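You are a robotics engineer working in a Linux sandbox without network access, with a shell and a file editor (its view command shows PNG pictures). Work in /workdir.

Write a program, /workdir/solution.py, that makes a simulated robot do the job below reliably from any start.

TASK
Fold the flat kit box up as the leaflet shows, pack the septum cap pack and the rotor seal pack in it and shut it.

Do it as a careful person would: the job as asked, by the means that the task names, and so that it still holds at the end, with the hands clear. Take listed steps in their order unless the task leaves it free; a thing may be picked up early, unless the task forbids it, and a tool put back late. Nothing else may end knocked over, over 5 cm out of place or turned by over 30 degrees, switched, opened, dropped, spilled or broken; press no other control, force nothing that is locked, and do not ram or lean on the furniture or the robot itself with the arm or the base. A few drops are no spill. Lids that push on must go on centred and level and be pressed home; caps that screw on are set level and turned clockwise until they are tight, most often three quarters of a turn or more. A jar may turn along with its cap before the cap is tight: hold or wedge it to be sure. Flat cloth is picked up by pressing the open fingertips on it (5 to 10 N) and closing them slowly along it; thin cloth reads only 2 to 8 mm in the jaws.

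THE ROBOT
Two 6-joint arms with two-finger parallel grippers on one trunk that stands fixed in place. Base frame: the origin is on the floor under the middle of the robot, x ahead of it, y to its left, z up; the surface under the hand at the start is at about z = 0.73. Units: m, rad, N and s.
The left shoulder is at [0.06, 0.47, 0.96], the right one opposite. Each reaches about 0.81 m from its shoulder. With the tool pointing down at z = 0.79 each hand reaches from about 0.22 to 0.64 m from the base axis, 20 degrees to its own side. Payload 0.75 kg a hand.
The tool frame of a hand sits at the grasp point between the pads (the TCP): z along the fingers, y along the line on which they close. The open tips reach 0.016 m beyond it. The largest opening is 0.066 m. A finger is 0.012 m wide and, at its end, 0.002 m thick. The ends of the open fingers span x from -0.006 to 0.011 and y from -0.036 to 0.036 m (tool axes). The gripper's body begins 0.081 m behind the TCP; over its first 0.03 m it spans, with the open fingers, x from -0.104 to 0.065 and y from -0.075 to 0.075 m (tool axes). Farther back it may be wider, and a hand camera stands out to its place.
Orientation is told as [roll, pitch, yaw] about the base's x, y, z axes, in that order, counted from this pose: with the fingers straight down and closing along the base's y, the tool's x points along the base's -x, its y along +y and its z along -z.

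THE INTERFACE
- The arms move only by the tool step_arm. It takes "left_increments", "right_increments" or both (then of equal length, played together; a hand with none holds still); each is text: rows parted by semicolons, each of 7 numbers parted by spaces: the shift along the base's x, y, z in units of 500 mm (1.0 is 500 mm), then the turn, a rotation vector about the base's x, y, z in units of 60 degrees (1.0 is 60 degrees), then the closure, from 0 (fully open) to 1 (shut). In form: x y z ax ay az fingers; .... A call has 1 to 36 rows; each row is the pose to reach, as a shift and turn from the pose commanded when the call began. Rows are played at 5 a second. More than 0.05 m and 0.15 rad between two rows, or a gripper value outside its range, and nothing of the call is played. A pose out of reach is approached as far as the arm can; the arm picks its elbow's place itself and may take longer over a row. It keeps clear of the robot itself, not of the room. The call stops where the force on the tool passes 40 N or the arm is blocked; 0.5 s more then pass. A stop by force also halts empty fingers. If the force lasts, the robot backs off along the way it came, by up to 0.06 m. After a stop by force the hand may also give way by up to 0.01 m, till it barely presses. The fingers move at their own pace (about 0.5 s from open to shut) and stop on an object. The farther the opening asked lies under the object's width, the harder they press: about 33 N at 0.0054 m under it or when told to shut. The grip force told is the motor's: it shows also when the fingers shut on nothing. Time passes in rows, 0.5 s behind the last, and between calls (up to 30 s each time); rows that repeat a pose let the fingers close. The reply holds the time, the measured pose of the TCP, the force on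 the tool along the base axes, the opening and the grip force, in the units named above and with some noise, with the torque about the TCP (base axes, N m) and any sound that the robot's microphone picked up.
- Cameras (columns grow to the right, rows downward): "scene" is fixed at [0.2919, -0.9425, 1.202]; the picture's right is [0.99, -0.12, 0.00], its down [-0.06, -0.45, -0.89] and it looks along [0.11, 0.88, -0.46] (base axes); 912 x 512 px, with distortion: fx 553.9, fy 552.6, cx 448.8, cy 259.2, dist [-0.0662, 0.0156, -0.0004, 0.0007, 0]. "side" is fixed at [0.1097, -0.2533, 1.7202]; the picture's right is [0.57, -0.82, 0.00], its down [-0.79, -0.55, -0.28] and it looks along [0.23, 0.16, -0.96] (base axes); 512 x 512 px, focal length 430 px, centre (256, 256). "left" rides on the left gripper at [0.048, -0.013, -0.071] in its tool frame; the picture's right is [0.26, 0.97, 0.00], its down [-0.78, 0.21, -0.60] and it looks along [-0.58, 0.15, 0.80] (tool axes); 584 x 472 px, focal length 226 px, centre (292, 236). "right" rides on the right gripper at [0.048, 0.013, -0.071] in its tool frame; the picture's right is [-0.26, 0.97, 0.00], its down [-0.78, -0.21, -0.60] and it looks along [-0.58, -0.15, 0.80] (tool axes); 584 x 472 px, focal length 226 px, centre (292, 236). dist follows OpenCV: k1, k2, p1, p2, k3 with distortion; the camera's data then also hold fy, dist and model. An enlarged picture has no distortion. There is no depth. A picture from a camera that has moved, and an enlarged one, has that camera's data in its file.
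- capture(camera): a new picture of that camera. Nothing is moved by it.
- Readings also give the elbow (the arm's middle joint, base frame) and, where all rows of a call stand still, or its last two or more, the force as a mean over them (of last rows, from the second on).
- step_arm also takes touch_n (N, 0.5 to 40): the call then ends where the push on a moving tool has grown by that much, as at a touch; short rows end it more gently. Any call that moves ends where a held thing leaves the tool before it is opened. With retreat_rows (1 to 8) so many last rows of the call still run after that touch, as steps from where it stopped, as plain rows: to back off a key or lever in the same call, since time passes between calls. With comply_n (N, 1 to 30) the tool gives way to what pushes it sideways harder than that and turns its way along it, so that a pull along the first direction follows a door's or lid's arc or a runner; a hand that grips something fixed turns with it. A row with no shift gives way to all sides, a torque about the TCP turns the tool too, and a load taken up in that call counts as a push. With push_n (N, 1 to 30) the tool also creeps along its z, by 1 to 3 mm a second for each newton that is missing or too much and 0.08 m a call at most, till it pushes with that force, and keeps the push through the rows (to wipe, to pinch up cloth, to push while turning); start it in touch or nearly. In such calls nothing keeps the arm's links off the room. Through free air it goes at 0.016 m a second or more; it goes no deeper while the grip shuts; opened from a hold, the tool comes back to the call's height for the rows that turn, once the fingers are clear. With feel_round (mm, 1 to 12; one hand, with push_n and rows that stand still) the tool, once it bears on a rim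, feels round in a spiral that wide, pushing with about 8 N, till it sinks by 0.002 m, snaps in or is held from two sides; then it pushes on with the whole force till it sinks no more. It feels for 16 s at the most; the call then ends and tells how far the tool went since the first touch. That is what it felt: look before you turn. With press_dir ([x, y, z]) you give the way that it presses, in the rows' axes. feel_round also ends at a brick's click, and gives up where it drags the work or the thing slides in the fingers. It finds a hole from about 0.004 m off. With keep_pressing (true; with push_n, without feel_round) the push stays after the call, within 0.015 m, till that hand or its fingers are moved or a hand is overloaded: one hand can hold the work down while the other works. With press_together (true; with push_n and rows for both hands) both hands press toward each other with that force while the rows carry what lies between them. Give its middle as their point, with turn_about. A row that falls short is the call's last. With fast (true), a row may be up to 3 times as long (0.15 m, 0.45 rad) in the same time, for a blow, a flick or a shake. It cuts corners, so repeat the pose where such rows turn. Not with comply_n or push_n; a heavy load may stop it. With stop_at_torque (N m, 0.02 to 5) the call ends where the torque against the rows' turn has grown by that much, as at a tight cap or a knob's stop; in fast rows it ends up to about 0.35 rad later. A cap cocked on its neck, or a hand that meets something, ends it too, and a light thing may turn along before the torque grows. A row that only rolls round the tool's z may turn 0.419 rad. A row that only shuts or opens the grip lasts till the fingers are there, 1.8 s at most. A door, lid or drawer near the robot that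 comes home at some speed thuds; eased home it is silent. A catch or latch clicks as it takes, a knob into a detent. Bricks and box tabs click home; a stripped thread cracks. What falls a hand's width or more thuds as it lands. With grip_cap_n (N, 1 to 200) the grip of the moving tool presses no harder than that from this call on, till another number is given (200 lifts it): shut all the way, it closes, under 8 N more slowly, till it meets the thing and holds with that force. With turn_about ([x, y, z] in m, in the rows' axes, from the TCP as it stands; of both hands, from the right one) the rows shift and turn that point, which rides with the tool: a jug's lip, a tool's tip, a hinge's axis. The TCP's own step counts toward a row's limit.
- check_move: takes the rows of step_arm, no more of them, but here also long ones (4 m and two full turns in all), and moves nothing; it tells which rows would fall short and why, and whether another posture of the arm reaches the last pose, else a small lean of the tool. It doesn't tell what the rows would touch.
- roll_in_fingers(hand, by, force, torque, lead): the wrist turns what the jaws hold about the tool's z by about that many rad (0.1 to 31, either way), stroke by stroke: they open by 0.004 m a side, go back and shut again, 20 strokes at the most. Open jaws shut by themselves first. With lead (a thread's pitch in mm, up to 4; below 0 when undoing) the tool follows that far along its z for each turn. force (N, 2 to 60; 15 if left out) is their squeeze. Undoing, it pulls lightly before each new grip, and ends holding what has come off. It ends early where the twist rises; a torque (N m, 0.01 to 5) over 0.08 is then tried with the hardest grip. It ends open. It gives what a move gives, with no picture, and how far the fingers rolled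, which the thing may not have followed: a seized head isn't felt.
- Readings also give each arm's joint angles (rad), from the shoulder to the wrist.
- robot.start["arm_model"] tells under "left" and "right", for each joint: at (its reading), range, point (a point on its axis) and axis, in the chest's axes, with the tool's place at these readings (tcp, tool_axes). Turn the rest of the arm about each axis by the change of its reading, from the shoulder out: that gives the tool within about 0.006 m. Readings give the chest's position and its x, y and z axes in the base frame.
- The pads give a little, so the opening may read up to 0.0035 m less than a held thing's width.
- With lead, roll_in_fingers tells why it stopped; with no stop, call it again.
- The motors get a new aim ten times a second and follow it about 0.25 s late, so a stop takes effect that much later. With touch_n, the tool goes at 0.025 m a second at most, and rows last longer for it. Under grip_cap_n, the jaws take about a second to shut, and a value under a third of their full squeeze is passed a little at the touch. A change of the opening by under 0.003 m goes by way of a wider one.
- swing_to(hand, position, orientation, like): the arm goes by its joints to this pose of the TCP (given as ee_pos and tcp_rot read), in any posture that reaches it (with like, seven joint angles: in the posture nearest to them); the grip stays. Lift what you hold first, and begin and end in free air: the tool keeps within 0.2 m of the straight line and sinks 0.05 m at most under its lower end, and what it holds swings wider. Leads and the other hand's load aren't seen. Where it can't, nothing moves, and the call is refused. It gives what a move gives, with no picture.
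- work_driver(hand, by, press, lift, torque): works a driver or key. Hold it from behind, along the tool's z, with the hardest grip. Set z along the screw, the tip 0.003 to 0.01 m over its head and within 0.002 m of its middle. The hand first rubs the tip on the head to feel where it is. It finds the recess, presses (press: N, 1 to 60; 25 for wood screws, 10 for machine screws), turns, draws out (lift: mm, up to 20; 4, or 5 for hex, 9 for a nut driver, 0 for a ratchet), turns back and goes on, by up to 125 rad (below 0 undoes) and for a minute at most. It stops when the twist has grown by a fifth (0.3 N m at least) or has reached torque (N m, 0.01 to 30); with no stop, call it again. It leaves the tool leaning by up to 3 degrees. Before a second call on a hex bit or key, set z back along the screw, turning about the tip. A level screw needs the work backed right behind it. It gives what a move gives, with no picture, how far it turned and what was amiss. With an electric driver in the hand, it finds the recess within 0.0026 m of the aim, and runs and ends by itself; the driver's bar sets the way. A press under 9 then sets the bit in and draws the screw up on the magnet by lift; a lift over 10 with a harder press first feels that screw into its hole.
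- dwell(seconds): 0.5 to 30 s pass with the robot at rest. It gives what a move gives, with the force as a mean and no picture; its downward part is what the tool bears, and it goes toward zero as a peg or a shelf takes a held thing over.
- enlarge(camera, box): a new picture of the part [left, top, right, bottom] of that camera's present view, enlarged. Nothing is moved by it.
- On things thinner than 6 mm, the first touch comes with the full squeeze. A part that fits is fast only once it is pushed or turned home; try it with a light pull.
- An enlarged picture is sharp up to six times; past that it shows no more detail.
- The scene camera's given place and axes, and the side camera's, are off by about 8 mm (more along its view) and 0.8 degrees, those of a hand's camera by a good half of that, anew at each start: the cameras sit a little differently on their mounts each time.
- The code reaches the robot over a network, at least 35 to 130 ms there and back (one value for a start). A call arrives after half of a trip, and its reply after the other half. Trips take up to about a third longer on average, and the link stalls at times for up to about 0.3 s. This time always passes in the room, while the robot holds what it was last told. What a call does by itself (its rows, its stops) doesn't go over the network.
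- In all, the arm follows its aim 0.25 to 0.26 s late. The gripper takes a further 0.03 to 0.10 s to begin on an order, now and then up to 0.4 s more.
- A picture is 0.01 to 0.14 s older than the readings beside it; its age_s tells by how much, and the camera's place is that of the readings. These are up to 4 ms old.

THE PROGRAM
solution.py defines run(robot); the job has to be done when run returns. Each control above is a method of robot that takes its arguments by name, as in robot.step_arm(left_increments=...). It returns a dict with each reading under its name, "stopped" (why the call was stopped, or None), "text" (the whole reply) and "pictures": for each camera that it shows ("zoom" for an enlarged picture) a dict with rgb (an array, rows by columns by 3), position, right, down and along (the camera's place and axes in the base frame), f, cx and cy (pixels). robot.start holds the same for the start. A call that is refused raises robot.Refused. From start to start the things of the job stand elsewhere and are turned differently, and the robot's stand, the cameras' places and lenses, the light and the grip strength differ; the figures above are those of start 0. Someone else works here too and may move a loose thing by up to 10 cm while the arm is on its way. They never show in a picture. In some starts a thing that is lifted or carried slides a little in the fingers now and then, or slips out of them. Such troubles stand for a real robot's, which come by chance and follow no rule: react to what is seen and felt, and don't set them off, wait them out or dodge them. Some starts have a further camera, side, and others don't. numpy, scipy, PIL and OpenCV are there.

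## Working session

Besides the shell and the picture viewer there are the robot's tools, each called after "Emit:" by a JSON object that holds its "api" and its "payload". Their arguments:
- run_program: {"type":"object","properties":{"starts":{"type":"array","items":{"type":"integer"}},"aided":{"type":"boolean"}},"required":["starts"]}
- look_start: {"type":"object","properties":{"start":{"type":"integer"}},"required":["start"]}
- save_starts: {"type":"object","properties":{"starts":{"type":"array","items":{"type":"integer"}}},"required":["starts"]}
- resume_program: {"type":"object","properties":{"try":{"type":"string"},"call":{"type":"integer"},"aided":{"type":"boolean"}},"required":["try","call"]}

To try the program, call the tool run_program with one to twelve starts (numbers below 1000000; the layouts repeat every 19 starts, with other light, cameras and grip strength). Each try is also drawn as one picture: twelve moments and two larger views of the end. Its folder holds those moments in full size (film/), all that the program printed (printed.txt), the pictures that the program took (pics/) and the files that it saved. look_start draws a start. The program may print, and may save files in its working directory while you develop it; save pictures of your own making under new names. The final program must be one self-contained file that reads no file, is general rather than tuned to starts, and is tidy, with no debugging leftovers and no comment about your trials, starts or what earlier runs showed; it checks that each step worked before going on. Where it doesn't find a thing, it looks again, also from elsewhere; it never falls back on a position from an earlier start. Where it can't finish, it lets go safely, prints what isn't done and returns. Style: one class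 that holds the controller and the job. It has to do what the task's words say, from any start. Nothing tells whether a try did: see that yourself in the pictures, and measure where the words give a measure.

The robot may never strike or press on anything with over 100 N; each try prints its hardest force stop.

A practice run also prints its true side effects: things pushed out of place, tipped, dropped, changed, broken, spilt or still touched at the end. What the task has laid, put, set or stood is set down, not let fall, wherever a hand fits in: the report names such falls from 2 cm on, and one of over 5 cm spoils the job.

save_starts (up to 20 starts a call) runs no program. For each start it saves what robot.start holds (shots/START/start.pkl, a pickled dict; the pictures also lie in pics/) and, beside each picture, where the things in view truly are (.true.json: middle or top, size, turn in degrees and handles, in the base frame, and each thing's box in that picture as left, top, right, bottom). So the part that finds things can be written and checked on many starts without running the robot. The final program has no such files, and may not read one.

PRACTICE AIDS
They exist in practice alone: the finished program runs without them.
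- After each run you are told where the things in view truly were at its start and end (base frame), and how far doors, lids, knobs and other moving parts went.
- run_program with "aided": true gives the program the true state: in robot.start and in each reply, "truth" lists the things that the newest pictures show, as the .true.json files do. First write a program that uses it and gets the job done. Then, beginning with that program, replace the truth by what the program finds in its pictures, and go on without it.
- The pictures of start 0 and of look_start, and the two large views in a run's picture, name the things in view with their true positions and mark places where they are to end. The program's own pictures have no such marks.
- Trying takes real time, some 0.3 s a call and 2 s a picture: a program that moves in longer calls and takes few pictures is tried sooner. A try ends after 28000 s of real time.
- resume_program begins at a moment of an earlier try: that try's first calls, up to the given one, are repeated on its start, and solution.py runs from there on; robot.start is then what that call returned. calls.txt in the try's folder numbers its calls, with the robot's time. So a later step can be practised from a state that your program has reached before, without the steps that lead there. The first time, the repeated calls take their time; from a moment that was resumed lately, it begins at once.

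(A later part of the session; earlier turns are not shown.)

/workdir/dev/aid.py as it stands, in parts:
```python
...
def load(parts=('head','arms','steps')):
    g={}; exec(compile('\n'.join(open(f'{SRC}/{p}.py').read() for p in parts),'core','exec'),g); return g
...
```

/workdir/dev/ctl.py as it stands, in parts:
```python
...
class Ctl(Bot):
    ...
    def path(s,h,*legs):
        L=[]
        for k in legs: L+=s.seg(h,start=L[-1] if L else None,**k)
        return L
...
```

Emit:
{"api": "run_program", "payload": {"starts": [1,3,5,10,17], "aided": true}}

```text
start 1: the program ran to its end; ended at 573 s after 306 calls; force stops 3, the hardest at 40 N; side effects: none; picture: runs/056_start1/film.png
truly, at the start (base frame, m): flat kit box middle [0.268, -0.072, 0.731], turned -156.0 degrees; septum cap pack middle [0.282, 0.207, 0.742], turned -74.0 degrees; flat kit box inside top [0.269, -0.073, 0.733], turned -156.0 degrees; rotor seal pack middle [0.413, 0.157, 0.741], turned -144.0 degrees; flat kit box left side middle [0.365, -0.03, 0.731], turned to -0.0 degrees (shut 90.0, open 0.0); flat kit box left back ear middle [0.403, -0.117, 0.731], turned to 0.0 degrees (shut 90.0, open 0.0); flat kit box back wall middle [0.307, -0.16, 0.731], turned to -0.0 degrees (shut 90.0, open 0.0); flat kit box left front ear middle [0.326, 0.06, 0.731], turned to -0.0 degrees (shut 90.0, open 0.0); flat kit box front wall middle [0.23, 0.016, 0.731], turned to -0.0 degrees (shut 90.0, open 0.0); flat kit box left lid wing middle [0.431, -0.207, 0.731], turned to 0.0 degrees (shut 90.0, open 0.0); flat kit box wall top middle [0.219, 0.041, 0.731], turned to -0.0 degrees (shut 90.0, open 0.0); flat kit box lid middle [0.343, -0.243, 0.731],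 turned to 0.0 degrees (shut 90.0, open 0.0); flat kit box right side middle [0.172, -0.114, 0.731], turned to 0.0 degrees (shut 90.0, open 0.0); flat kit box right back ear middle [0.21, -0.201, 0.731], turned to 0.0 degrees (shut 90.0, open 0.0); flat kit box inner wall middle [0.208, 0.066, 0.731], turned to 0.0 degrees (shut 90.0, open 0.0); flat kit box right front ear middle [0.133, -0.025, 0.731], turned to -0.0 degrees (shut 90.0, open 0.0)
truly, at the end (base frame, m): flat kit box middle [0.339, -0.021, 0.732], turned -177.0 degrees; septum cap pack middle [0.579, 0.181, 0.742], turned 0.0 degrees; flat kit box inside top [0.339, -0.022, 0.733], turned -177.0 degrees; rotor seal pack middle [0.473, 0.179, 0.741], turned -35.0 degrees; flat kit box lid flap middle [0.354, -0.293, 0.732], turned to 0.2 degrees (shut 90.0, open 0.0); flat kit box lid middle [0.349, -0.207, 0.732], turned to -0.1 degrees (shut 90.0, open 0.0); flat kit box right lid wing middle [0.254, -0.215, 0.732], turned to 0.1 degrees (shut 90.0, open 0.0); flat kit box left lid wing middle [0.444, -0.204, 0.732], turned to -0.0 degrees (shut 90.0, open 0.0); flat kit box wall top middle [0.333, 0.081, 0.773], turned to 32.4 degrees (shut 90.0, open 0.0); flat kit box right back ear middle [0.286, -0.1, 0.757], turned to 72.5 degrees (shut 90.0, open 0.0); flat kit box back wall middle [0.344, -0.116, 0.732], turned to 0.0 degrees (shut 90.0, open 0.0); flat kit box left back ear middle [0.403, -0.095, 0.759], turned to 69.0 degrees (shut 90.0, open 0.0); flat kit box inner wall middle [0.335, 0.06, 0.786], turned to 71.3 degrees (shut 90.0, open 0.0); flat kit box front wall middle [0.334, 0.066, 0.75], turned to 51.6 degrees (shut 90.0, open 0.0); leaflet middle [0.61, -0.239, 0.863], turned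 -103.0 degrees; flat kit box left front ear middle [0.391, 0.055, 0.759], turned to 80.8 degrees (shut 90.0, open 0.0)
truly, parts that move: flat kit box left side turns from 90 (shut) to 0 (open) degrees: -0 at the start, -0 to 147.6 on the way, 81.6 at the end; flat kit box left back ear turns from 90 (shut) to 0 (open) degrees: 0 at the start, -28.4 to 151.2 on the way, 69 at the end; flat kit box back wall turns from 90 (shut) to 0 (open) degrees: -0 at the start, -1.1 to 0.8 on the way, 0 at the end; flat kit box left front ear turns from 90 (shut) to 0 (open) degrees: -0 at the start, -28.4 to 151.1 on the way, 80.8 at the end; flat kit box front wall turns from 90 (shut) to 0 (open) degrees: -0 at the start, -0.2 to 93.7 on the way, 51.6 at the end; flat kit box left lid wing turns from 90 (shut) to 0 (open) degrees: 0 at the start, 0 to 0.5 on the way, -0 at the end; flat kit box wall top turns from 90 (shut) to 0 (open) degrees: -0 at the start, -1.6 to 60.4 on the way, 32.4 at the end; flat kit box lid turns from 90 (shut) to 0 (open) degrees: 0 at the start, -0.7 to 0.8 on the way, -0.1 at the end

start 3: the program ran to its end; ended at 659 s after 357 calls; force stops 3, the hardest at 40 N; side effects: none; picture: runs/056_start3/film.png
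truly, at the start (base frame, m): flat kit box middle [0.435, -0.11, 0.731], turned -158.0 degrees; septum cap pack middle [0.421, 0.172, 0.742], turned -133.0 degrees; flat kit box inside top [0.436, -0.112, 0.733], turned -158.0 degrees; rotor seal pack middle [0.609, 0.12, 0.741], turned -55.0 degrees; flat kit box inner wall middle [0.379, 0.029, 0.731], turned to 0.0 degrees (shut 90.0, open 0.0); flat kit box right side middle [0.338, -0.15, 0.731], turned to -0.0 degrees (shut 90.0, open 0.0); flat kit box wall top middle [0.389, 0.004, 0.731], turned to -0.0 degrees (shut 90.0, open 0.0); flat kit box right front ear middle [0.301, -0.059, 0.731], turned to -0.0 degrees (shut 90.0, open 0.0); flat kit box right back ear middle [0.374, -0.238, 0.731], turned to 0.0 degrees (shut 90.0, open 0.0); flat kit box left front ear middle [0.497, 0.02, 0.731], turned to -0.0 degrees (shut 90.0, open 0.0); flat kit box front wall middle [0.399, -0.021, 0.731], turned to -0.0 degrees (shut 90.0, open 0.0); flat kit box back wall middle [0.471, -0.199, 0.731], turned to -0.0 degrees (shut 90.0, open 0.0); flat kit box right lid wing middle [0.419, -0.321, 0.731], turned to 0.0 degrees (shut 90.0, open 0.0); flat kit box lid middle [0.506, -0.283, 0.731], turned to -0.0 degrees (shut 90.0, open 0.0); flat kit box left side middle [0.533, -0.07, 0.731], turned to -0.0 degrees (shut 90.0, open 0.0); flat kit box left back ear middle [0.569, -0.158, 0.731], turned to 0.0 degrees (shut 90.0, open 0.0)
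truly, at the end (base frame, m): flat kit box middle [0.341, -0.021, 0.732], turned 177.0 degrees; septum cap pack middle [0.473, 0.177, 0.742], turned 90.0 degrees; flat kit box inside top [0.341, -0.023, 0.733], turned 177.0 degrees; rotor seal pack middle [0.609, 0.12, 0.741], turned -55.0 degrees; flat kit box lid flap middle [0.329, -0.293, 0.732], turned to 0.2 degrees (shut 90.0, open 0.0); flat kit box lid middle [0.333, -0.207, 0.732], turned to -0.0 degrees (shut 90.0, open 0.0); flat kit box left lid wing middle [0.428, -0.215, 0.732], turned to 0.2 degrees (shut 90.0, open 0.0); flat kit box right lid wing middle [0.238, -0.206, 0.732], turned to 0.2 degrees (shut 90.0, open 0.0); flat kit box wall top middle [0.345, 0.081, 0.772], turned to 34.4 degrees (shut 90.0, open 0.0); flat kit box right back ear middle [0.277, -0.099, 0.758], turned to 62.1 degrees (shut 90.0, open 0.0); flat kit box left back ear middle [0.395, -0.103, 0.756], turned to 65.2 degrees (shut 90.0, open 0.0); flat kit box back wall middle [0.337, -0.117, 0.732], turned to 0.0 degrees (shut 90.0, open 0.0); flat kit box inner wall middle [0.344, 0.059, 0.785], turned to 72.0 degrees (shut 90.0, open 0.0); flat kit box front wall middle [0.345, 0.065, 0.75], turned to 50.6 degrees (shut 90.0, open 0.0); flat kit box right front ear middle [0.288, 0.053, 0.759], turned to 81.7 degrees (shut 90.0, open 0.0); flat kit box left front ear middle [0.397, 0.047, 0.757], turned to 85.6 degrees (shut 90.0, open 0.0)
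truly, parts that move: flat kit box inner wall turns from 90 (shut) to 0 (open) degrees: 0 at the start, 0 to 124.9 on the way, 72 at the end; flat kit box right side turns from 90 (shut) to 0 (open) degrees: -0 at the start, -0 to 159.8 on the way, 83.1 at the end; flat kit box wall top turns from 90 (shut) to 0 (open) degrees: -0 at the start, -0.2 to 60.9 on the way, 34.4 at the end; flat kit box right front ear turns from 90 (shut) to 0 (open) degrees: -0 at the start, -73.1 to 151.1 on the way, 81.7 at the end; flat kit box right back ear turns from 90 (shut) to 0 (open) degrees: 0 at the start, -73.1 to 151.4 on the way, 62.1 at the end; flat kit box left front ear turns from 90 (shut) to 0 (open) degrees: -0 at the start, -43.2 to 150.1 on the way, 85.6 at the end; flat kit box front wall turns from 90 (shut) to 0 (open) degrees: -0 at the start, -0.3 to 92.4 on the way, 50.6 at the end; flat kit box back wall turns from 90 (shut) to 0 (open) degrees: -0 at the start, -0.9 to 1.3 on the way, 0 at the end

start 5: the program ran to its end; ended at 558 s after 290 calls; force stops 2, the hardest at 42 N; side effects: none; picture: runs/056_start5/film.png
truly, at the start (base frame, m): flat kit box middle [0.384, -0.14, 0.731], turned -175.0 degrees; septum cap pack middle [0.327, 0.1, 0.742], turned 64.0 degrees; flat kit box inside top [0.384, -0.141, 0.733], turned -175.0 degrees; rotor seal pack middle [0.436, 0.144, 0.741], turned 30.0 degrees; flat kit box inner wall middle [0.37, 0.01, 0.731], turned to 0.0 degrees (shut 90.0, open 0.0); flat kit box back wall middle [0.393, -0.235, 0.731], turned to -0.0 degrees (shut 90.0, open 0.0); flat kit box wall top middle [0.373, -0.017, 0.731], turned to -0.0 degrees (shut 90.0, open 0.0); flat kit box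 right back ear middle [0.288, -0.244, 0.731], turned to 0.0 degrees (shut 90.0, open 0.0); flat kit box right side middle [0.279, -0.149, 0.731], turned to -0.0 degrees (shut 90.0, open 0.0); flat kit box front wall middle [0.375, -0.044, 0.731], turned to -0.0 degrees (shut 90.0, open 0.0); flat kit box left front ear middle [0.48, -0.033, 0.731], turned to -0.0 degrees (shut 90.0, open 0.0); flat kit box left back ear middle [0.498, -0.225, 0.731], turned to 0.0 degrees (shut 90.0, open 0.0); flat kit box left side middle [0.489, -0.13, 0.731], turned to -0.0 degrees (shut 90.0, open 0.0); flat kit box lid middle [0.402, -0.325, 0.731], turned to -0.0 degrees (shut 90.0, open 0.0); flat kit box right lid wing middle [0.307, -0.337, 0.731], turned to 0.0 degrees (shut 90.0, open 0.0); flat kit box right front ear middle [0.27, -0.052, 0.731], turned to -0.0 degrees (shut 90.0, open 0.0)
truly, at the end (base frame, m): flat kit box middle [0.336, -0.024, 0.732], turned -179.0 degrees; septum cap pack middle [0.577, 0.182, 0.742], turned 0.0 degrees; flat kit box inside top [0.336, -0.026, 0.733], turned -179.0 degrees; rotor seal pack middle [0.47, 0.181, 0.741], turned -35.0 degrees; flat kit box lid flap middle [0.341, -0.296, 0.732], turned to 0.3 degrees (shut 90.0, open 0.0); flat kit box lid middle [0.339, -0.21, 0.732], turned to -0.0 degrees (shut 90.0, open 0.0); flat kit box right lid wing middle [0.244, -0.215, 0.732], turned to 0.2 degrees (shut 90.0, open 0.0); flat kit box left lid wing middle [0.434, -0.212, 0.732], turned to 0.2 degrees (shut 90.0, open 0.0); flat kit box right back ear middle [0.28, -0.102, 0.757], turned to 71.4 degrees (shut 90.0, open 0.0); flat kit box left back ear middle [0.401, -0.102, 0.761], turned to 66.7 degrees (shut 90.0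, open 0.0); flat kit box back wall middle [0.338, -0.12, 0.732], turned to 0.0 degrees (shut 90.0, open 0.0); flat kit box wall top middle [0.334, 0.079, 0.772], turned to 31.1 degrees (shut 90.0, open 0.0); flat kit box inner wall middle [0.334, 0.058, 0.786], turned to 72.5 degrees (shut 90.0, open 0.0); flat kit box front wall middle [0.334, 0.063, 0.75], turned to 50.2 degrees (shut 90.0, open 0.0); flat kit box left front ear middle [0.394, 0.051, 0.762], turned to 78.7 degrees (shut 90.0, open 0.0); flat kit box right front ear middle [0.281, 0.046, 0.757], turned to 84.1 degrees (shut 90.0, open 0.0)
truly, parts that move: flat kit box inner wall turns from 90 (shut) to 0 (open) degrees: 0 at the start, 0 to 123.6 on the way, 72.5 at the end; flat kit box back wall turns from 90 (shut) to 0 (open) degrees: -0 at the start, -0.7 to 0.7 on the way, 0 at the end; flat kit box wall top turns from 90 (shut) to 0 (open) degrees: -0 at the start, -0.1 to 59.4 on the way, 31.1 at the end; flat kit box right back ear turns from 90 (shut) to 0 (open) degrees: 0 at the start, -72.8 to 151.2 on the way, 71.4 at the end; flat kit box right side turns from 90 (shut) to 0 (open) degrees: -0 at the start, -0 to 159.7 on the way, 86.2 at the end; flat kit box front wall turns from 90 (shut) to 0 (open) degrees: -0 at the start, -0.2 to 92.4 on the way, 50.2 at the end; flat kit box left front ear turns from 90 (shut) to 0 (open) degrees: -0 at the start, -25.5 to 150.6 on the way, 78.7 at the end; flat kit box left back ear turns from 90 (shut) to 0 (open) degrees: 0 at the start, -25.5 to 150.1 on the way, 66.7 at the end

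start 10: the program ran to its end; ended at 561 s after 299 calls; force stops 2, the hardest at 41 N; side effects: none; picture: runs/056_start10/film.png
truly, at the start (base frame, m): flat kit box middle [0.459, -0.098, 0.731], turned -159.0 degrees; septum cap pack middle [0.424, 0.173, 0.742], turned -160.0 degrees; flat kit box inside top [0.46, -0.1, 0.733], turned -159.0 degrees; rotor seal pack middle [0.634, 0.172, 0.741], turned -68.0 degrees; flat kit box right side middle [0.361, -0.136, 0.731], turned to -0.0 degrees (shut 90.0, open 0.0); flat kit box right front ear middle [0.326, -0.045, 0.731], turned to -0.0 degrees (shut 90.0, open 0.0); flat kit box right back ear middle [0.395, -0.225, 0.731], turned to 0.0 degrees (shut 90.0, open 0.0); flat kit box front wall middle [0.425, -0.009, 0.731], turned to -0.0 degrees (shut 90.0, open 0.0); flat kit box wall top middle [0.415, 0.016, 0.731], turned to -0.0 degrees (shut 90.0, open 0.0); flat kit box back wall middle [0.494, -0.188, 0.731], turned to -0.0 degrees (shut 90.0, open 0.0); flat kit box inner wall middle [0.405, 0.042, 0.731], turned to 0.0 degrees (shut 90.0, open 0.0); flat kit box right lid wing middle [0.439, -0.309, 0.731], turned to 0.0 degrees (shut 90.0, open 0.0); flat kit box lid middle [0.526, -0.272, 0.731], turned to -0.0 degrees (shut 90.0, open 0.0); flat kit box left side middle [0.558, -0.06, 0.731], turned to -0.0 degrees (shut 90.0, open 0.0); flat kit box left front ear middle [0.523, 0.03, 0.731], turned to -0.0 degrees (shut 90.0, open 0.0); flat kit box left back ear middle [0.592, -0.149, 0.731], turned to 0.0 degrees (shut 90.0, open 0.0)
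truly, at the end (base frame, m): flat kit box middle [0.344, -0.023, 0.732], turned -180.0 degrees; septum cap pack middle [0.471, 0.177, 0.742], turned 91.0 degrees; flat kit box inside top [0.344, -0.024, 0.733], turned -180.0 degrees; rotor seal pack middle [0.634, 0.172, 0.741], turned -68.0 degrees; flat kit box lid flap middle [0.345, -0.295, 0.732], turned to 0.3 degrees (shut 90.0, open 0.0); flat kit box lid middle [0.345, -0.209, 0.732], turned to -0.0 degrees (shut 90.0, open 0.0); flat kit box right lid wing middle [0.25, -0.212, 0.732], turned to 0.3 degrees (shut 90.0, open 0.0); flat kit box left lid wing middle [0.44, -0.211, 0.732], turned to 0.2 degrees (shut 90.0, open 0.0); flat kit box wall top middle [0.343, 0.08, 0.773], turned to 28.1 degrees (shut 90.0, open 0.0); flat kit box back wall middle [0.345, -0.118, 0.732], turned to 0.0 degrees (shut 90.0, open 0.0); flat kit box right back ear middle [0.289, -0.096, 0.756], turned to 78.9 degrees (shut 90.0, open 0.0); flat kit box left back ear middle [0.402, -0.096, 0.758], turned to 78.2 degrees (shut 90.0, open 0.0); flat kit box inner wall middle [0.344, 0.059, 0.787], turned to 72.4 degrees (shut 90.0, open 0.0); flat kit box front wall middle [0.344, 0.064, 0.75], turned to 51.4 degrees (shut 90.0, open 0.0); flat kit box right front ear middle [0.291, 0.048, 0.756], turned to 85.8 degrees (shut 90.0, open 0.0); flat kit box left front ear middle [0.398, 0.049, 0.758], turned to 83.5 degrees (shut 90.0, open 0.0)
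truly, parts that move: flat kit box right side turns from 90 (shut) to 0 (open) degrees: -0 at the start, -0 to 159.8 on the way, 88.2 at the end; flat kit box right front ear turns from 90 (shut) to 0 (open) degrees: -0 at the start, -73.3 to 151.5 on the way, 85.8 at the end; flat kit box right back ear turns from 90 (shut) to 0 (open) degrees: 0 at the start, -73.3 to 151.2 on the way, 78.9 at the end; flat kit box front wall turns from 90 (shut) to 0 (open) degrees: -0 at the start, -0.2 to 92.6 on the way, 51.4 at the end; flat kit box wall top turns from 90 (shut) to 0 (open) degrees: -0 at the start, -0.2 to 57.6 on the way, 28.1 at the end; flat kit box back wall turns from 90 (shut) to 0 (open) degrees: -0 at the start, -0.9 to 9.7 on the way, 0 at the end; flat kit box inner wall turns from 90 (shut) to 0 (open) degrees: 0 at the start, 0 to 123.1 on the way, 72.4 at the end; flat kit box right lid wing turns from 90 (shut) to 0 (open) degrees: 0 at the start, 0 to 0.3 on the way, 0.3 at the end

start 17: the program ran to its end; ended at 529 s after 283 calls; force stops 2, the hardest at 44 N; side effects: none; picture: runs/056_start17/film.png
truly, at the start (base frame, m): flat kit box middle [0.353, -0.066, 0.731], turned -174.0 degrees; septum cap pack middle [0.425, 0.221, 0.742], turned -114.0 degrees; flat kit box inside top [0.353, -0.068, 0.733], turned -174.0 degrees; rotor seal pack middle [0.517, 0.133, 0.741], turned 91.0 degrees; flat kit box back wall middle [0.363, -0.162, 0.731], turned to -0.0 degrees (shut 90.0, open 0.0); flat kit box right back ear middle [0.258, -0.172, 0.731], turned to 0.0 degrees (shut 90.0, open 0.0); flat kit box right side middle [0.248, -0.078, 0.731], turned to 0.0 degrees (shut 90.0, open 0.0); flat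 kit box inner wall middle [0.337, 0.083, 0.731], turned to 0.0 degrees (shut 90.0, open 0.0); flat kit box lid middle [0.373, -0.252, 0.731], turned to -0.0 degrees (shut 90.0, open 0.0); flat kit box right lid wing middle [0.278, -0.265, 0.731], turned to 0.0 degrees (shut 90.0, open 0.0); flat kit box left back ear middle [0.468, -0.15, 0.731], turned to 0.0 degrees (shut 90.0, open 0.0); flat kit box wall top middle [0.34, 0.056, 0.731], turned to -0.0 degrees (shut 90.0, open 0.0); flat kit box left side middle [0.458, -0.055, 0.731], turned to -0.0 degrees (shut 90.0, open 0.0); flat kit box front wall middle [0.343, 0.029, 0.731], turned to -0.0 degrees (shut 90.0, open 0.0); flat kit box right front ear middle [0.238, 0.019, 0.731], turned to -0.0 degrees (shut 90.0, open 0.0); flat kit box left lid wing middle [0.468, -0.244, 0.731], turned to 0.0 degrees (shut 90.0, open 0.0)
truly, at the end (base frame, m): flat kit box middle [0.351, -0.025, 0.732], turned -179.0 degrees; septum cap pack middle [0.425, 0.221, 0.742], turned -114.0 degrees; flat kit box inside top [0.351, -0.027, 0.733], turned -179.0 degrees; rotor seal pack middle [0.571, 0.181, 0.741], turned 1.0 degrees; flat kit box lid flap middle [0.357, -0.297, 0.732], turned to 0.1 degrees (shut 90.0, open 0.0); flat kit box lid middle [0.355, -0.211, 0.732], turned to -0.0 degrees (shut 90.0, open 0.0); flat kit box right lid wing middle [0.26, -0.216, 0.732], turned to 0.2 degrees (shut 90.0, open 0.0); flat kit box left lid wing middle [0.45, -0.212, 0.732], turned to 0.1 degrees (shut 90.0, open 0.0); flat kit box right back ear middle [0.297, -0.1, 0.756], turned to 78.8 degrees (shut 90.0, open 0.0); flat kit box back wall middle [0.353, -0.121, 0.732], turned to -0.0 degrees (shut 90.0, open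 0.0); flat kit box wall top middle [0.349, 0.077, 0.773], turned to 27.8 degrees (shut 90.0, open 0.0); flat kit box left back ear middle [0.41, -0.098, 0.758], turned to 75.9 degrees (shut 90.0, open 0.0); flat kit box inner wall middle [0.349, 0.057, 0.787], turned to 72.6 degrees (shut 90.0, open 0.0); flat kit box front wall middle [0.349, 0.062, 0.75], turned to 51.6 degrees (shut 90.0, open 0.0); flat kit box right front ear middle [0.296, 0.044, 0.756], turned to 86.2 degrees (shut 90.0, open 0.0); flat kit box left front ear middle [0.404, 0.048, 0.758], turned to 83.0 degrees (shut 90.0, open 0.0)
truly, parts that move: flat kit box back wall turns from 90 (shut) to 0 (open) degrees: -0 at the start, -0.9 to 9 on the way, -0 at the end; flat kit box right back ear turns from 90 (shut) to 0 (open) degrees: 0 at the start, -75.5 to 151.7 on the way, 78.8 at the end; flat kit box right side turns from 90 (shut) to 0 (open) degrees: 0 at the start, 0 to 160.3 on the way, 88.6 at the end; flat kit box inner wall turns from 90 (shut) to 0 (open) degrees: 0 at the start, 0 to 123.5 on the way, 72.6 at the end; flat kit box lid turns from 90 (shut) to 0 (open) degrees: -0 at the start, -0.2 to 0.7 on the way, -0 at the end; flat kit box right lid wing turns from 90 (shut) to 0 (open) degrees: 0 at the start, 0 to 0.2 on the way, 0.2 at the end; flat kit box left back ear turns from 90 (shut) to 0 (open) degrees: 0 at the start, -26.3 to 147.3 on the way, 75.9 at the end; flat kit box wall top turns from 90 (shut) to 0 (open) degrees: -0 at the start, -0.6 to 57.8 on the way, 27.8 at the end
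```

```bash
cd /workdir; for s in 1 5 17; do echo "== $s"; grep -E "roll_front|FAIL|TEXT" runs/056_start$s/trace.txt | head -18 | cut -c1-190 | sed 's/fold_front.//'; done
```

```text
== 1
244 roll_front/travel l at[40 131 64] e[0 -3 1] dR[-0.1 0.  0.4] F5 w0.2/0.0 g26 box[0 0 -1] 
245 roll_front l at[40 68 29] e[ 6 -10 24] dR[-2.1 -1.3 0.2] F31 w22.1/15.6 g8 box[0 0 -1] front=94 top=20 in=69 ffe=109 ns=81 nfe=119
246 roll_front l at[47 57 56] e[0 0 0] dR[0. 0. 0.] F6 w22.6/22.6 g0 box[1 0 -1] top=22 nfe=114
#    FAIL row 8 (left hand):  40 N (th roll_front
262 roll_front/travel l at[40 118 75] e[-2 2 -1] dR[0.4 0.5 -0.1] F5 w0.0/0.0 g26 box[1 0 -1] 
263 roll_front l at[40 68 29] e[ 5 -10 21] dR[-2.2 -1.  0.3] F26 w27.8/15.6 g5 box[1 0 -1] front=91 top=14 in=86 ffe=92 nfe=93
264 roll_front l at[46 59 46] e[0 0 0] dR[0. 0. 0.] F8 w27.7/27.7 g8 box[1 0 -1] top=17 in=97 fs=82
#    FAIL row 10 (left hand):  40 N (t roll_front
280 roll_front/travel l at[40 112 77] e[-1 1 0] dR[0.1 0.1 -0.3] F4 w0.0/0.0 g24 box[0 0 -1] 
281 roll_front l at[40 68 29] e[2 -9 12] dR[-1.7 -0.9 0.8] F15 w29.3/15.6 g7 box[0 1 -1] front=90 top=17 in=101 ffe=91 nfe=91
282 roll_front l at[40 68 12] e[ 4 -10 18] dR[-2.1 -1.4 -0.1] F35 w27.7/0.0 g10 box[0 1 -1] top=29 in=111 fs=84 ns=84
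283 roll_front l at[40 68 30] e[1 -5 2] dR[-0.6 -0.6 0. ] F21 w22.3/16.0 g7 box[0 1 -1] top=31 in=116
284 roll_front l at[40 68 12] e[-6 -1 -9] dR[0.2 0.1 -0.2] F21 w13.6/0.0 g6 box[0 1 -1] top=51 in=122 fs=88 ns=88
285 roll_front l at[40 68 12] e[-5 -1 -8] dR[0.3 -0. -0.1] F18 w11.3/0.0 g29 box[0 1 -1] top=54
286 roll_front l at[40 68 30] e[-4 -3 -1] dR[0.  0.1 -0.1] F11 w29.7/16.0 g1 box[0 1 -1] front=88 top=39 in=110
287 roll_front l at[40 68 12] e[-5 1 -7] dR[0.5 0.2 -0.2] F20 w8.9/0.0 g12 box[0 1 -1] front=90 top=59 in=120
288 roll_front l at[40 68 12] e[-5 1 -7] dR[0.5 0.1 -0.2] F19 w8.8/0.0 g13 box[0 1 -1] 
289 roll_front l at[40 68 30] e[-5 -2 -6] dR[0.4 0.5 -0.3] F9 w16.7/16.0 g3 box[0 1 -1] top=46
== 5
228 roll_front/travel l at[40 133 62] e[0 3 0] dR[-0.1 0.  0.3] F5 w0.0/0.0 g23 box[0 0 -1] 
229 roll_front l at[40 68 29] e[ 3 -11 23] dR[-1.7 -1.1 0.1] F28 w26.2/18.2 g12 box[1 0 -1] front=92 top=13 in=78 ffe=101 ns=82 nfe=108
230 roll_front l at[46 56 54] e[0 0 0] dR[0. 0. 0.] F4 w35.2/35.2 g0 box[1 0 -1] top=17 ffe=94 nfe=95
#    FAIL row 9 (left hand):  42 N (th roll_front
246 roll_front/travel l at[40 118 74] e[-1 2 -2] dR[0.2 0. -0.1] F4 w0.0/0.0 g25 box[1 0 -1] 
247 roll_front l at[40 68 29] e[ 2 -10 17] dR[-1.4 -0.7 0.2] F16 w27.7/15.6 g5 box[1 0 -1] front=91 top=11 in=96 ffe=91 nfe=92
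248 roll_front l at[42 59 38] e[0 0 0] dR[0. 0. 0.] F5 w36.9/36.9 g1 box[1 0 -1] top=15 in=107 fs=83 ffe=89 nfe=90
#    FAIL row 12 (left hand):  40 N (t roll_front
264 roll_front/travel l at[40 111 77] e[-1 1 -1] dR[0.4 0.1 -0.2] F4 w0.0/0.0 g26 box[1 1 -1] 
265 roll_front l at[40 68 29] e[3 -7 8] dR[-1.5 -0.6 0.3] F9 w25.7/15.6 g6 box[1 2 -1] front=90 top=13 in=114 fs=83 ffe=90 ns=83 nfe=90
266 roll_front l at[40 68 12] e[4 -8 10] dR[-1.7 -1. -0.2] F22 w26.2/0.0 g6 box[1 2 -1] top=33 in=117 fs=86 ns=86
267 roll_front l at[40 68 30] e[-2 -5 0] dR[-0.5 -0.1 -0.2] F16 w22.1/16.0 g4 box[1 2 -1] top=29 in=119
268 roll_front l at[40 68 12] e[-7 -2 -9] dR[-0.  0.6 -0.3] F14 w16.2/0.0 g4 box[1 3 -1] top=46 in=123 fs=87 ns=87
269 roll_front l at[40 68 12] e[-7 -1 -9] dR[0.2 0.6 -0.2] F9 w13.2/0.0 g29 box[1 3 -1] top=51
270 roll_front l at[40 68 30] e[-6 -1 -5] dR[0.2 0.6 -0.3] F19 w15.7/16.0 g6 box[1 3 -1] top=40
271 roll_front l at[40 68 12] e[-5 1 -9] dR[0.3 0.7 -0.3] F11 w11.5/0.0 g10 box[1 3 -1] top=55 in=121
272 roll_front l at[40 68 12] e[-6  2 -10] dR[0.5 0.7 -0.2] F12 w8.5/0.0 g33 box[1 3 -1] top=58
273 roll_front l at[40 68 30] e[-4 -2 -1] dR[-0.1 0.2 -0.2] F3 w19.6/16.0 g4 box[2 3 -1] top=42 in=115
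== 17
221 roll_front/travel l at[40 132 62] e[-2 0 1] dR[-0.2 0.2 0.3] F4 w0.0/0.0 g20 box[0 0 -1] 
222 roll_front l at[40 68 29] e[ 4 -11 24] dR[-2.1 -1.1 0.2] F29 w24.2/15.6 g10 box[0 0 -1] front=93 top=16 in=73 ffe=104 ns=81 nfe=111
223 roll_front l at[46 58 55] e[0 0 0] dR[0. 0. 0.] F5 w35.7/35.7 g1 box[1 0 -1] top=20 ffe=102 nfe=104
#    FAIL row 9 (left hand):  44 N (th roll_front
239 roll_front/travel l at[40 119 74] e[-2 1 -1] dR[0.2 0.2 -0. ] F5 w0.0/0.0 g20 box[0 0 -1] 
240 roll_front l at[40 68 29] e[ 4 -10 20] dR[-1.8 -0.9 0.1] F28 w27.4/15.6 g4 box[0 0 -1] front=91 top=14 in=88 ffe=92 nfe=92
241 roll_front l at[44 59 43] e[0 0 0] dR[0. 0. 0.] F5 w33.1/33.1 g0 box[0 0 -1] front=88 top=17 in=101 fs=82 ffe=89 nfe=89
#    FAIL row 12 (left hand):  40 N (t roll_front
257 roll_front/travel l at[40 113 77] e[-2 2 -2] dR[0.3 0.1 -0.2] F6 w0.0/0.0 g21 box[0 1 -1] 
258 roll_front l at[40 68 29] e[4 -9 11] dR[-1.5 -0.6 0.7] F12 w28.7/15.6 g3 box[0 1 -1] front=89 top=16 in=105 fs=82 ffe=90 nfe=90
259 roll_front l at[40 68 12] e[ 5 -10 13] dR[-1.8 -1.4 -0. ] F23 w30.7/0.0 g4 box[0 1 -1] top=28 in=112 fs=85 ffe=91 ns=85 nfe=91
260 roll_front l at[40 68 30] e[1 -8 5] dR[-0.8 -0.5 0.2] F16 w28.6/16.0 g3 box[0 1 -1] top=23 ffe=89 nfe=89
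#    TEXT 261 stopped in row 13 (left hand): the held thing left the tool; the commanded pose is now the measured one
261 roll_front l at[38 63 9] e[0 0 0] dR[0. 0. 0.] F7 w21.8/21.8 g3 box[0 1 -1] top=38 in=123 fs=87 ns=87
262 roll_front l at[38 63 9] e[3 -2 2] dR[-0.2 -0.6 -0.1] F10 w22.4/21.8 g2 box[2 1 0] 
263 roll_front l at[40 68 30] e[-1 -4 3] dR[-0.2 -0.2 -0.4] F13 w17.1/16.0 g5 box[3 3 11] tilt9 top=44 back=9
264 roll_front l at[40 68 12] e[0 1 1] dR[-0.1 -0.3 -0.3] F15 w16.3/0.0 g3 box[3 5 -1] top=46 back=-0
265 roll_front l at[40 68 12] e[1 2 0] dR[0. -0.2 -0.5] F7 w8.0/0.0 g23 box[4 3 1] tilt1 top=58 in=122
```

```bash
cd /workdir; for s in 1 17; do echo "== $s"; awk '/turn_over/{n=NR} {a[NR]=$0} END{for(i=n;i<=n+19;i++)print a[i]}' runs/056_start$s/trace.txt | cut -c1-170 | sed 's/fold_front.//; s/dR\[[^]]*\]//g'; done; ls runs/056_start1/film runs/056_start1/looks | tr '\n' ' '
```

```text
== 1
226 turn_over l at[ 0 140 73] e[2 -2 -1]  F7 w65.8/66.0 g0 box[0 -1 -1] front=1 top=1 in=33
227 l at[ 0 205 116] e[-1 0 -1]  F13 w65.8/66.0 g0 box[1 -1 -1] 
# 231 t=433 front: in=33 [343. -27.   0.]
232 hold/travel r at[ 0 -40 16] e[2 2 0]  F10 w4.2/4.0 g0 box[0 0 0] 
233 hold r at[ 0 -40  7] e[2 1 -2]  F20 w4.3/4.0 g0 box[0 0 -1] 
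234 raise_front/travel l at[-50 151 31] e[0 3 0]  F4 w49.7/50.0 g0 box[0 0 -1] 
235 raise_front l at[-50 139 25] e[2 1 1]  F27 w2.0/0.0 g33 box[0 0 -1] in=57
236 raise_front l at[-50 63 81] e[2 0 3]  F23 w2.1/0.0 g33 box[0 -1 -1] front=90 top=-2 in=16 fs=81 ffe=90 ns=84 nfe=90
237 raise_front l at[-50 102 74] e[1 -1 2]  F8 w2.0/0.0 g33 box[0 -1 -1] front=58 in=29 ffe=82 nfe=84
238 raise_front l at[-50 102 114] e[2 -4 0]  F8 w39.8/40.0 g0 box[0 -1 -1] front=45 top=0 ffe=80 nfe=80
239 l at[ 0 205 116] e[0 -2 -2]  F12 w66.1/66.0 g0 box[0 -1 -1] 
# 243 t=459 front: front=45 in=30 fs=81 ns=84 [343. -28.   0.]
244 roll_front/travel l at[40 131 64] e[0 -3 1]  F5 w0.2/0.0 g26 box[0 0 -1] 
245 roll_front l at[40 68 29] e[ 6 -10 24]  F31 w22.1/15.6 g8 box[0 0 -1] front=94 top=20 in=69 ffe=109 ns=81 nfe=119
246 roll_front l at[47 57 56] e[0 0 0]  F6 w22.6/22.6 g0 box[1 0 -1] top=22 nfe=114
#    FAIL row 8 (left hand):  40 N (th roll_front
255 l at[ 0 205 116] e[1 -1 2]  F9 w65.6/66.0 g0 r at[ 0 -115 116] e[0 0 0]  F10 w66.0/66.0 g0 box[-1 1 -1] front=52 top=8 in=37 fs=79 f
# 259 t=486 front: front=52 top=8 in=37 fs=79 fbe=77 ns=81 [342. -27.   1.]
260 hold/travel r at[ 0 -40 16] e[3 -1 -1]  F7 w3.1/4.0 g0 box[0 0 -1] 
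261 hold r at[ 0 -40  7] e[2 0 -2]  F25 w3.1/4.0 g0 box[0 0 -1] 
== 17
203 turn_over l at[ 0 140 73] e[2 -1 1]  F7 w65.8/66.0 g0 box[0 0 -1] front=1 top=1 in=33
204 l at[ 1 205 116] e[0 -2 -1]  F13 w65.8/66.0 g0 box[0 0 -1] 
# 208 t=388 front: in=33 [342. -32.   0.]
209 hold/travel r at[ 0 -40 16] e[-2 0 -1]  F10 w4.8/4.0 g0 box[-1 0 -1] 
210 hold r at[ 0 -40  7] e[0 0 0]  F32 w4.8/4.0 g0 box[0 0 -1] 
211 raise_front/travel l at[-50 151 31] e[1 -1 0]  F4 w49.9/50.0 g0 box[0 1 -1] 
212 raise_front l at[-50 139 25] e[2 1 2]  F22 w2.0/0.0 g26 box[1 1 -1] top=3 in=56
213 raise_front l at[-50 63 81] e[3 3 4]  F20 w2.2/0.0 g26 box[1 1 -1] front=87 top=-1 in=20 fs=80 ffe=89 ns=84 nfe=89
214 raise_front l at[-50 102 74] e[3 2 2]  F12 w2.0/0.0 g26 box[1 1 -1] front=56 in=30 ffe=81 nfe=83
215 raise_front l at[-50 102 114] e[0 1 0]  F7 w40.2/40.0 g0 box[1 1 -1] front=43 ffe=78 nfe=80
216 l at[ 1 205 116] e[-3 -1 -1]  F14 w66.0/66.0 g0 box[1 1 -1] 
# 220 t=413 front: front=43 in=31 fs=80 ns=83 [343. -31.   1.]
221 roll_front/travel l at[40 132 62] e[-2 0 1]  F4 w0.0/0.0 g20 box[0 0 -1] 
222 roll_front l at[40 68 29] e[ 4 -11 24]  F29 w24.2/15.6 g10 box[0 0 -1] front=93 top=16 in=73 ffe=104 ns=81 nfe=111
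223 roll_front l at[46 58 55] e[0 0 0]  F5 w35.7/35.7 g1 box[1 0 -1] top=20 ffe=102 nfe=104
#    FAIL row 9 (left hand):  44 N (th roll_front
232 l at[ 1 205 116] e[0 0 0]  F10 w66.2/66.0 g0 r at[ -1 -115 116] e[1 0 0]  F8 w65.6/66.0 g0 box[0 1 -1] front=51 top=7 in=40 ffe=79 nfe
# 236 t=440 front: front=51 top=7 in=40 ns=81 [343. -30.   1.]
237 hold/travel r at[ 0 -40 16] e[1 -1 0]  F11 w3.4/4.0 g0 box[0 0 -1] 
238 hold r at[ 0 -40  7] e[3 1 0]  F28 w3.4/4.0 g0 box[0 0 -1] 
runs/056_start1/film: 00_0s.png 01_31s.png 02_59s.png 03_90s.png 04_120s.png 05_152s.png 06_179s.png 07_223s.png 08_289s.png 09_372s.png 10_469s.png 11_573s.png  runs/056_start1/looks: 0004.pkl 0006.pkl 0008.pkl 0010.pkl 0012.pkl 0014.pkl 0016.pkl 0018.pkl 0021.pkl 0023.pkl 0025.pkl 0027.pkl 0029.pkl 0031.pkl 0033.pkl 0035.pkl 0041.pkl 0051.pkl 0061.pkl 0078.pkl 0089.pkl 0100.pkl 0113.pkl 0126.pkl 0137.pkl 0149.pkl 0160.pkl 0173.pkl 0185.pkl 0198.pkl 0210.pkl 0220.pkl 0231.pkl 0243.pkl 0259.pkl 0277.pkl 0298.pkl 
```

```bash
cd /workdir; cat dev/showlook.py; cat > tmp/v.py <<'E'
import sys; sys.path.insert(0,'/workdir/dev')
from aid import *
ims=[]
for n in(29,33):
    d=pickle.load(open(f'runs/056_start1/looks/{n:04d}.pkl','rb'))
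    for h,p in d['pics'].items(): ims.append(cv2.imdecode(p['rgb'],1)[:,:,::-1])
cv2.imwrite('tmp/a.png',np.hstack(ims))
E
python tmp/v.py; ls start0/pics shots/0/pics | head -20
```

```text
# showlook.py RUNDIR:N ... -> tmp/a.png (pictures of recorded looks, one row a look)
import sys,pickle,cv2,numpy as np,glob
rows=[]
for a in sys.argv[1:]:
    d,n=a.split(':'); fs=sorted(glob.glob(f'/workdir/runs/{d}/looks/*.pkl')); f=min(fs,key=lambda f:abs(int(f[-8:-4])-int(n))); L=pickle.load(open(f,'rb'))
    ims=[cv2.imdecode(p['rgb'],1)[...,::-1] for p in L['pics'].values()]
    rows.append(np.hstack([cv2.resize(i,(i.shape[1]*400//i.shape[0],400),interpolation=cv2.INTER_AREA) for i in ims])); print(f,L['tag'],[i.shape for i in ims])
W=max(r.shape[1] for r in rows); cv2.imwrite('/workdir/tmp/a.png',np.vstack([np.pad(r,((0,0),(0,W-r.shape[1]),(0,0))) for r in rows]))
shots/0/pics:
000_left.json
000_left.png
000_left.true.json
000_right.json
000_right.png
000_right.true.json
000_scene.json
000_scene.png
000_scene.true.json
000_side.json
000_side.png
000_side.true.json

start0/pics:
000_left.json
000_left.png
000_right.json
000_right.png
000_scene.json
```

View /workdir/tmp/a.png

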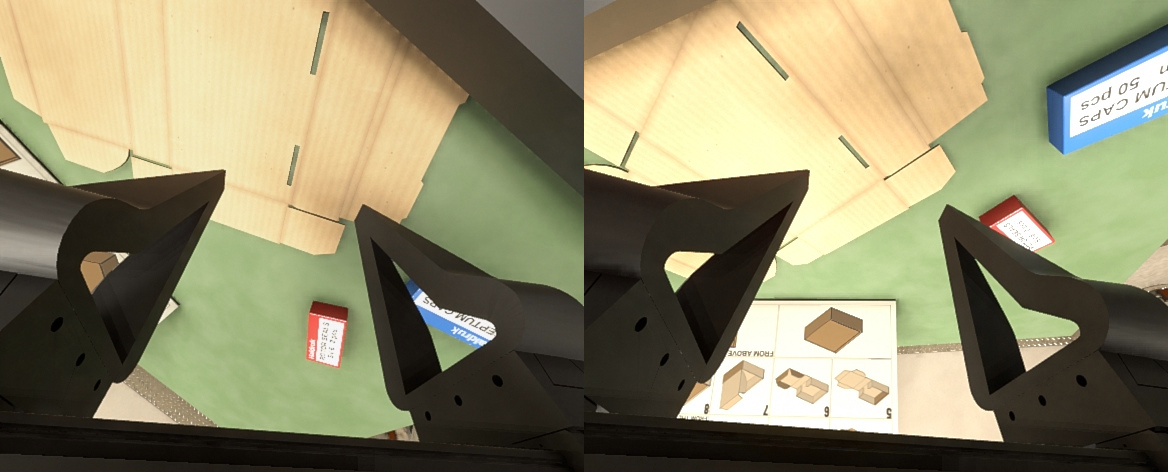

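```bash
cd /workdir; sed -n 1,200p dev/box.py | cut -c1-220; grep -n "^def " dev/lib.py
```

```text
from lib import *
from scipy import ndimage
TH=3.0
def sym(h): return h+[(-x,y) for x,y in h[::-1]]
# name: parent, hinge point, outward direction, outline (mm, flat)
PAN={'base':(None,None,None,sym([(81.5,-71.7),(81.5,71.6)]))}
PAN['front']=('base',(0,71.6),(0,1),sym([(81.5,71.6),(83,78),(83,119.8)]))
PAN['top']=('front',(0,119.8),(0,1),sym([(78.5,119.8),(78.5,126.3)]))
PAN['inner']=('top',(0,126.3),(0,1),sym([(78.5,126.3),(76,173),(63,173),(60.5,176),(29,176),(27,173)]))
PAN['back']=('base',(0,-71.7),(0,-1),sym([(81,-119.5),(81,-71.7)]))
PAN['lid']=('back',(0,-119.5),(0,-1),sym([(77,-252.4),(77,-119.5)]))
PAN['flap']=('lid',(0,-252.4),(0,-1),sym([(60,-291),(71.5,-252.4)]))
for n,s in(('+',1),('-',-1)):
    m=lambda P:[(s*x,y) for x,y in P][::s]
    PAN['side'+n]=('base',(s*81.5,0),(s,0),m([(81.5,-68.2),(129.3,-68.2),(129.3,68.2),(81.5,68.2)]))
    PAN['fear'+n]=('side'+n,(0,68.2),(0,1),m([(84.5,68.2),(127.5,68.2),(127.5,108.5),(118,128),(84.5,128)]))
    PAN['bear'+n]=('side'+n,(0,-68.2),(0,-1),m([(84.5,-123),(117.5,-123),(127.5,-103),(127.5,-68.2),(84.5,-68.2)]))
    PAN['wing'+n]=('lid',(s*76.7,0),(s,0),m([(76.7,-245),(116,-230),(116,-169),(108,-153),(100,-141.5),(91,-132),(83,-126.5),(76.7,-126)]))
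TRUE={'front':'front wall','top':'wall top','inner':'inner wall','back':'back wall','lid':'lid','flap':'lid flap'}
for n,w in(('+','left'),('-','right')): TRUE.update({'side'+n:w+' side','fear'+n:w+' front ear','bear'+n:w+' back ear','wing'+n:w+' lid wing'})
def frames(ang):
    T={'base':np.eye(4)}
    for n,(par,p,d,_) in PAN.items():
        if par is None: continue
        M=np.eye(4); R=rv(np.array([d[1],-d[0],0])*np.radians(ang.get(n,0))); o=np.array([*p,TH/2]); M[:3,:3]=R; M[:3,3]=o-R@o; T[n]=T[par]@M
    return T
def truepose(T):
    A=[];Bv=[]
    for n,c in {'flat kit box':(0,0),'back wall':(0,-95.8),'front wall':(0,95.8),'inner wall':(0,150.3),'lid':(0,-186.4),'lid flap':(0,-272.3),'left side':(105.5,0),'right side':(-105.5,0),'left back ear':(105.5,-95.1),'
        if n in T: A.append(complex(*c)/1000); Bv.append(complex(*T[n]['centre'][:2]))
    A=np.array(A);Bv=np.array(Bv); r=np.sum((Bv-Bv.mean())*np.conj(A-A.mean())); r/=abs(r); o=Bv.mean()-r*A.mean()
    return np.array([o.real,o.imag,np.angle(r)])
def outline(step=4):
    from matplotlib_free import inside
def inside(poly,P):
    x,y=P[...,0],P[...,1]; c=np.zeros(x.shape,bool)
    for (a,b),(e,f) in zip(poly,poly[1:]+poly[:1]):
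        if b!=f: c^=((b>y)!=(f>y))&(x<(e-a)*(y-b)/(f-b)+a)
    return c
def flat_samples(step=4):
    P=[];N=[];ID=[]
    polys=[(n,v[3]) for n,v in PAN.items()]+[('slot',[(26,63),(26,68),(63,68),(63,63)]),('slot',[(-63,63),(-63,68),(-26,68),(-26,63)])]
    for n,poly in polys:
        for k,(a,b) in enumerate(zip(poly,poly[1:]+poly[:1])):
            a=np.array(a,float);b=np.array(b,float);L=np.linalg.norm(b-a);d=(b-a)/L;m=max(1,int(L/step))
            for t in (np.arange(m)+.5)/m:
                p=a+(b-a)*t; nn=np.array([d[1],-d[0]])
                if n=='slot' or not any(inside(v[3],p+nn*1.) for v in PAN.values()): P.append([*p,TH]);N.append([*nn,0]);ID.append((n,k))
    return np.array(P),np.array(N),ID
def classes(rgb):
    f=cv2.GaussianBlur(rgb.astype('f'),(0,0),.7)+4; R,G,Bl=f[...,0],f[...,1],f[...,2]
    a=np.log(R/G); b=np.log(G/Bl); sg=lambda x:1/(1+np.exp(-np.clip(x,-20,20)))
    green=sg((-a-.05)/.02)*sg((b-.08)/.03)*sg((G-30)/5)
    card=sg((a+.03)/.02)*sg((b-.1)/.03)*sg((R-95)/10)*sg((.55-a)/.03)
    return card,green,f
def moved(pic,x):
    E=rv(x[3:6]); q=dict(pic); q['position']=pic['position']+x[:3]
    for k in('right','down','along'): q[k]=E@pic[k]
    return q
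def samp(im,uv): return cv2.remap(im,(uv[...,0]-.5).astype('f'),(uv[...,1]-.5).astype('f'),cv2.INTER_LINEAR,borderMode=cv2.BORDER_CONSTANT,borderValue=0)
FP,FN,FID=flat_samples()
def fitcam(pic,pose,sp=.012,sr=.07):
    card,green,f=classes(pic['rgb']); Rb=Z(pose[2]); o=np.array([pose[0],pose[1],.73])
    P=o+FP@Rb.T/1000; N=FN@Rb.T; x=np.zeros(6); H,W=card.shape; lum=f[...,0]
    prior=np.array([1/sp]*3+[1/sr]*3)
    for Wd in [45,35,25,18,12,8,5,4,3,3]:
        c=moved(pic,x); dep=(P-c['position'])@c['along']; u=proj(c,P)
        T=np.cross(N,[0,0,1]); t=proj(c,P+T*1e-3)-u; n=np.stack([t[:,1],-t[:,0]],1); n/=np.linalg.norm(n,axis=1)[:,None]
        n*=np.sign(np.sum(n*(proj(c,P+N*1e-3)-u),1))[:,None]
        ok=(dep>.03)&(u[:,0]>3)&(u[:,0]<W-3)&(u[:,1]>3)&(u[:,1]<H-3)
        ts=np.arange(-Wd-14,Wd+14.1,.5); uv=u[:,None]+n[:,None]*ts[None,:,None]
        C=samp(card,uv); G=samp(green,uv); L=samp(lum,uv)
        box=lambda A,a,b:ndimage.uniform_filter1d(A,b-a,axis=1)[:,np.clip(np.arange(len(ts))+(a+b)//2,0,len(ts)-1)]
        gn=np.maximum.reduce([box(G,k,k+4) for k in(2,6,10,14,18)])
        sc=box(C,-8,-2)*(1-box(C,2,5))*gn*np.clip((box(L,-3,-1)-box(L,1,3))/(box(L,-3,-1)+10)*4,0,1)
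        gr=(np.roll(L,1,1)-np.roll(L,-1,1)); sc=sc*np.clip(gr,0,None)**.5*np.exp(-.5*(ts/Wd/1.2)**2)*(np.abs(ts)<=Wd)
        k=sc.argmax(1); i=np.arange(len(k)); ok&=sc[i,k]>1
        m=u+n*ts[k][:,None]
        for it in range(3):
            res=lambda x:np.sum((proj(moved(pic,x),P[ok])-m[ok])*n[ok],1)
            r=res(x); J=np.stack([(res(x+d*1e-5)-r)/1e-5 for d in np.eye(6)],1); s=max(.6,Wd/5)
            w=1/(1+(r/s)**2)/s**2/4
            A=J.T@(J*w[:,None])+np.diag(prior**2); x=x-np.linalg.solve(A,J.T@(w*r)+prior**2*x)
    return x,A,dict(u=proj(moved(pic,x),P),ok=ok,r=r,n=n,dep=dep)
4:def rv(v): return Rot.from_rotvec(np.asarray(v,float)).as_matrix()
5:def vr(R): return Rot.from_matrix(R).as_rotvec()
6:def rz(d): return rv([0,0,np.radians(d)])
7:def rx(d): return rv([np.radians(d),0,0])
8:def ry(d): return rv([0,np.radians(d),0])
9:def unit(v): v=np.asarray(v,float); return v/np.linalg.norm(v)
10:def tool(z,y):
12:def rpy2R(a): return Rot.from_euler('xyz',a).as_matrix()@R0
13:def R2rpy(R): return Rot.from_matrix(R@R0).as_euler('xyz')
86:def proj(pic,P):
93:def loadpic(png):
104:def tcp(tip,R): return tip-R@TIP
105:def tip(b,h): p,R=b.pose(h); return p+R@TIP
106:def sind(a): return np.sin(np.radians(a))
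107:def cosd(a): return np.cos(np.radians(a))
112:def Z(a): c,s=np.cos(a),np.sin(a); return np.array([[c,-s,0],[s,c,0],[0,0,1]])
113:def Y(a): c,s=np.cos(a),np.sin(a); return np.array([[c,0,s],[0,1,0],[-s,0,c]])
114:def q6(q): return np.delete(np.asarray(q,float),2) if len(q)==7 else np.asarray(q,float)
115:def fk(h,q,full=False):
119:def ik(h,p,R,near=None):
128:def margin(h,p,R):
131:def jac(h,q,off=np.zeros(3)):
137:def with_force(h,p,R,F):
```

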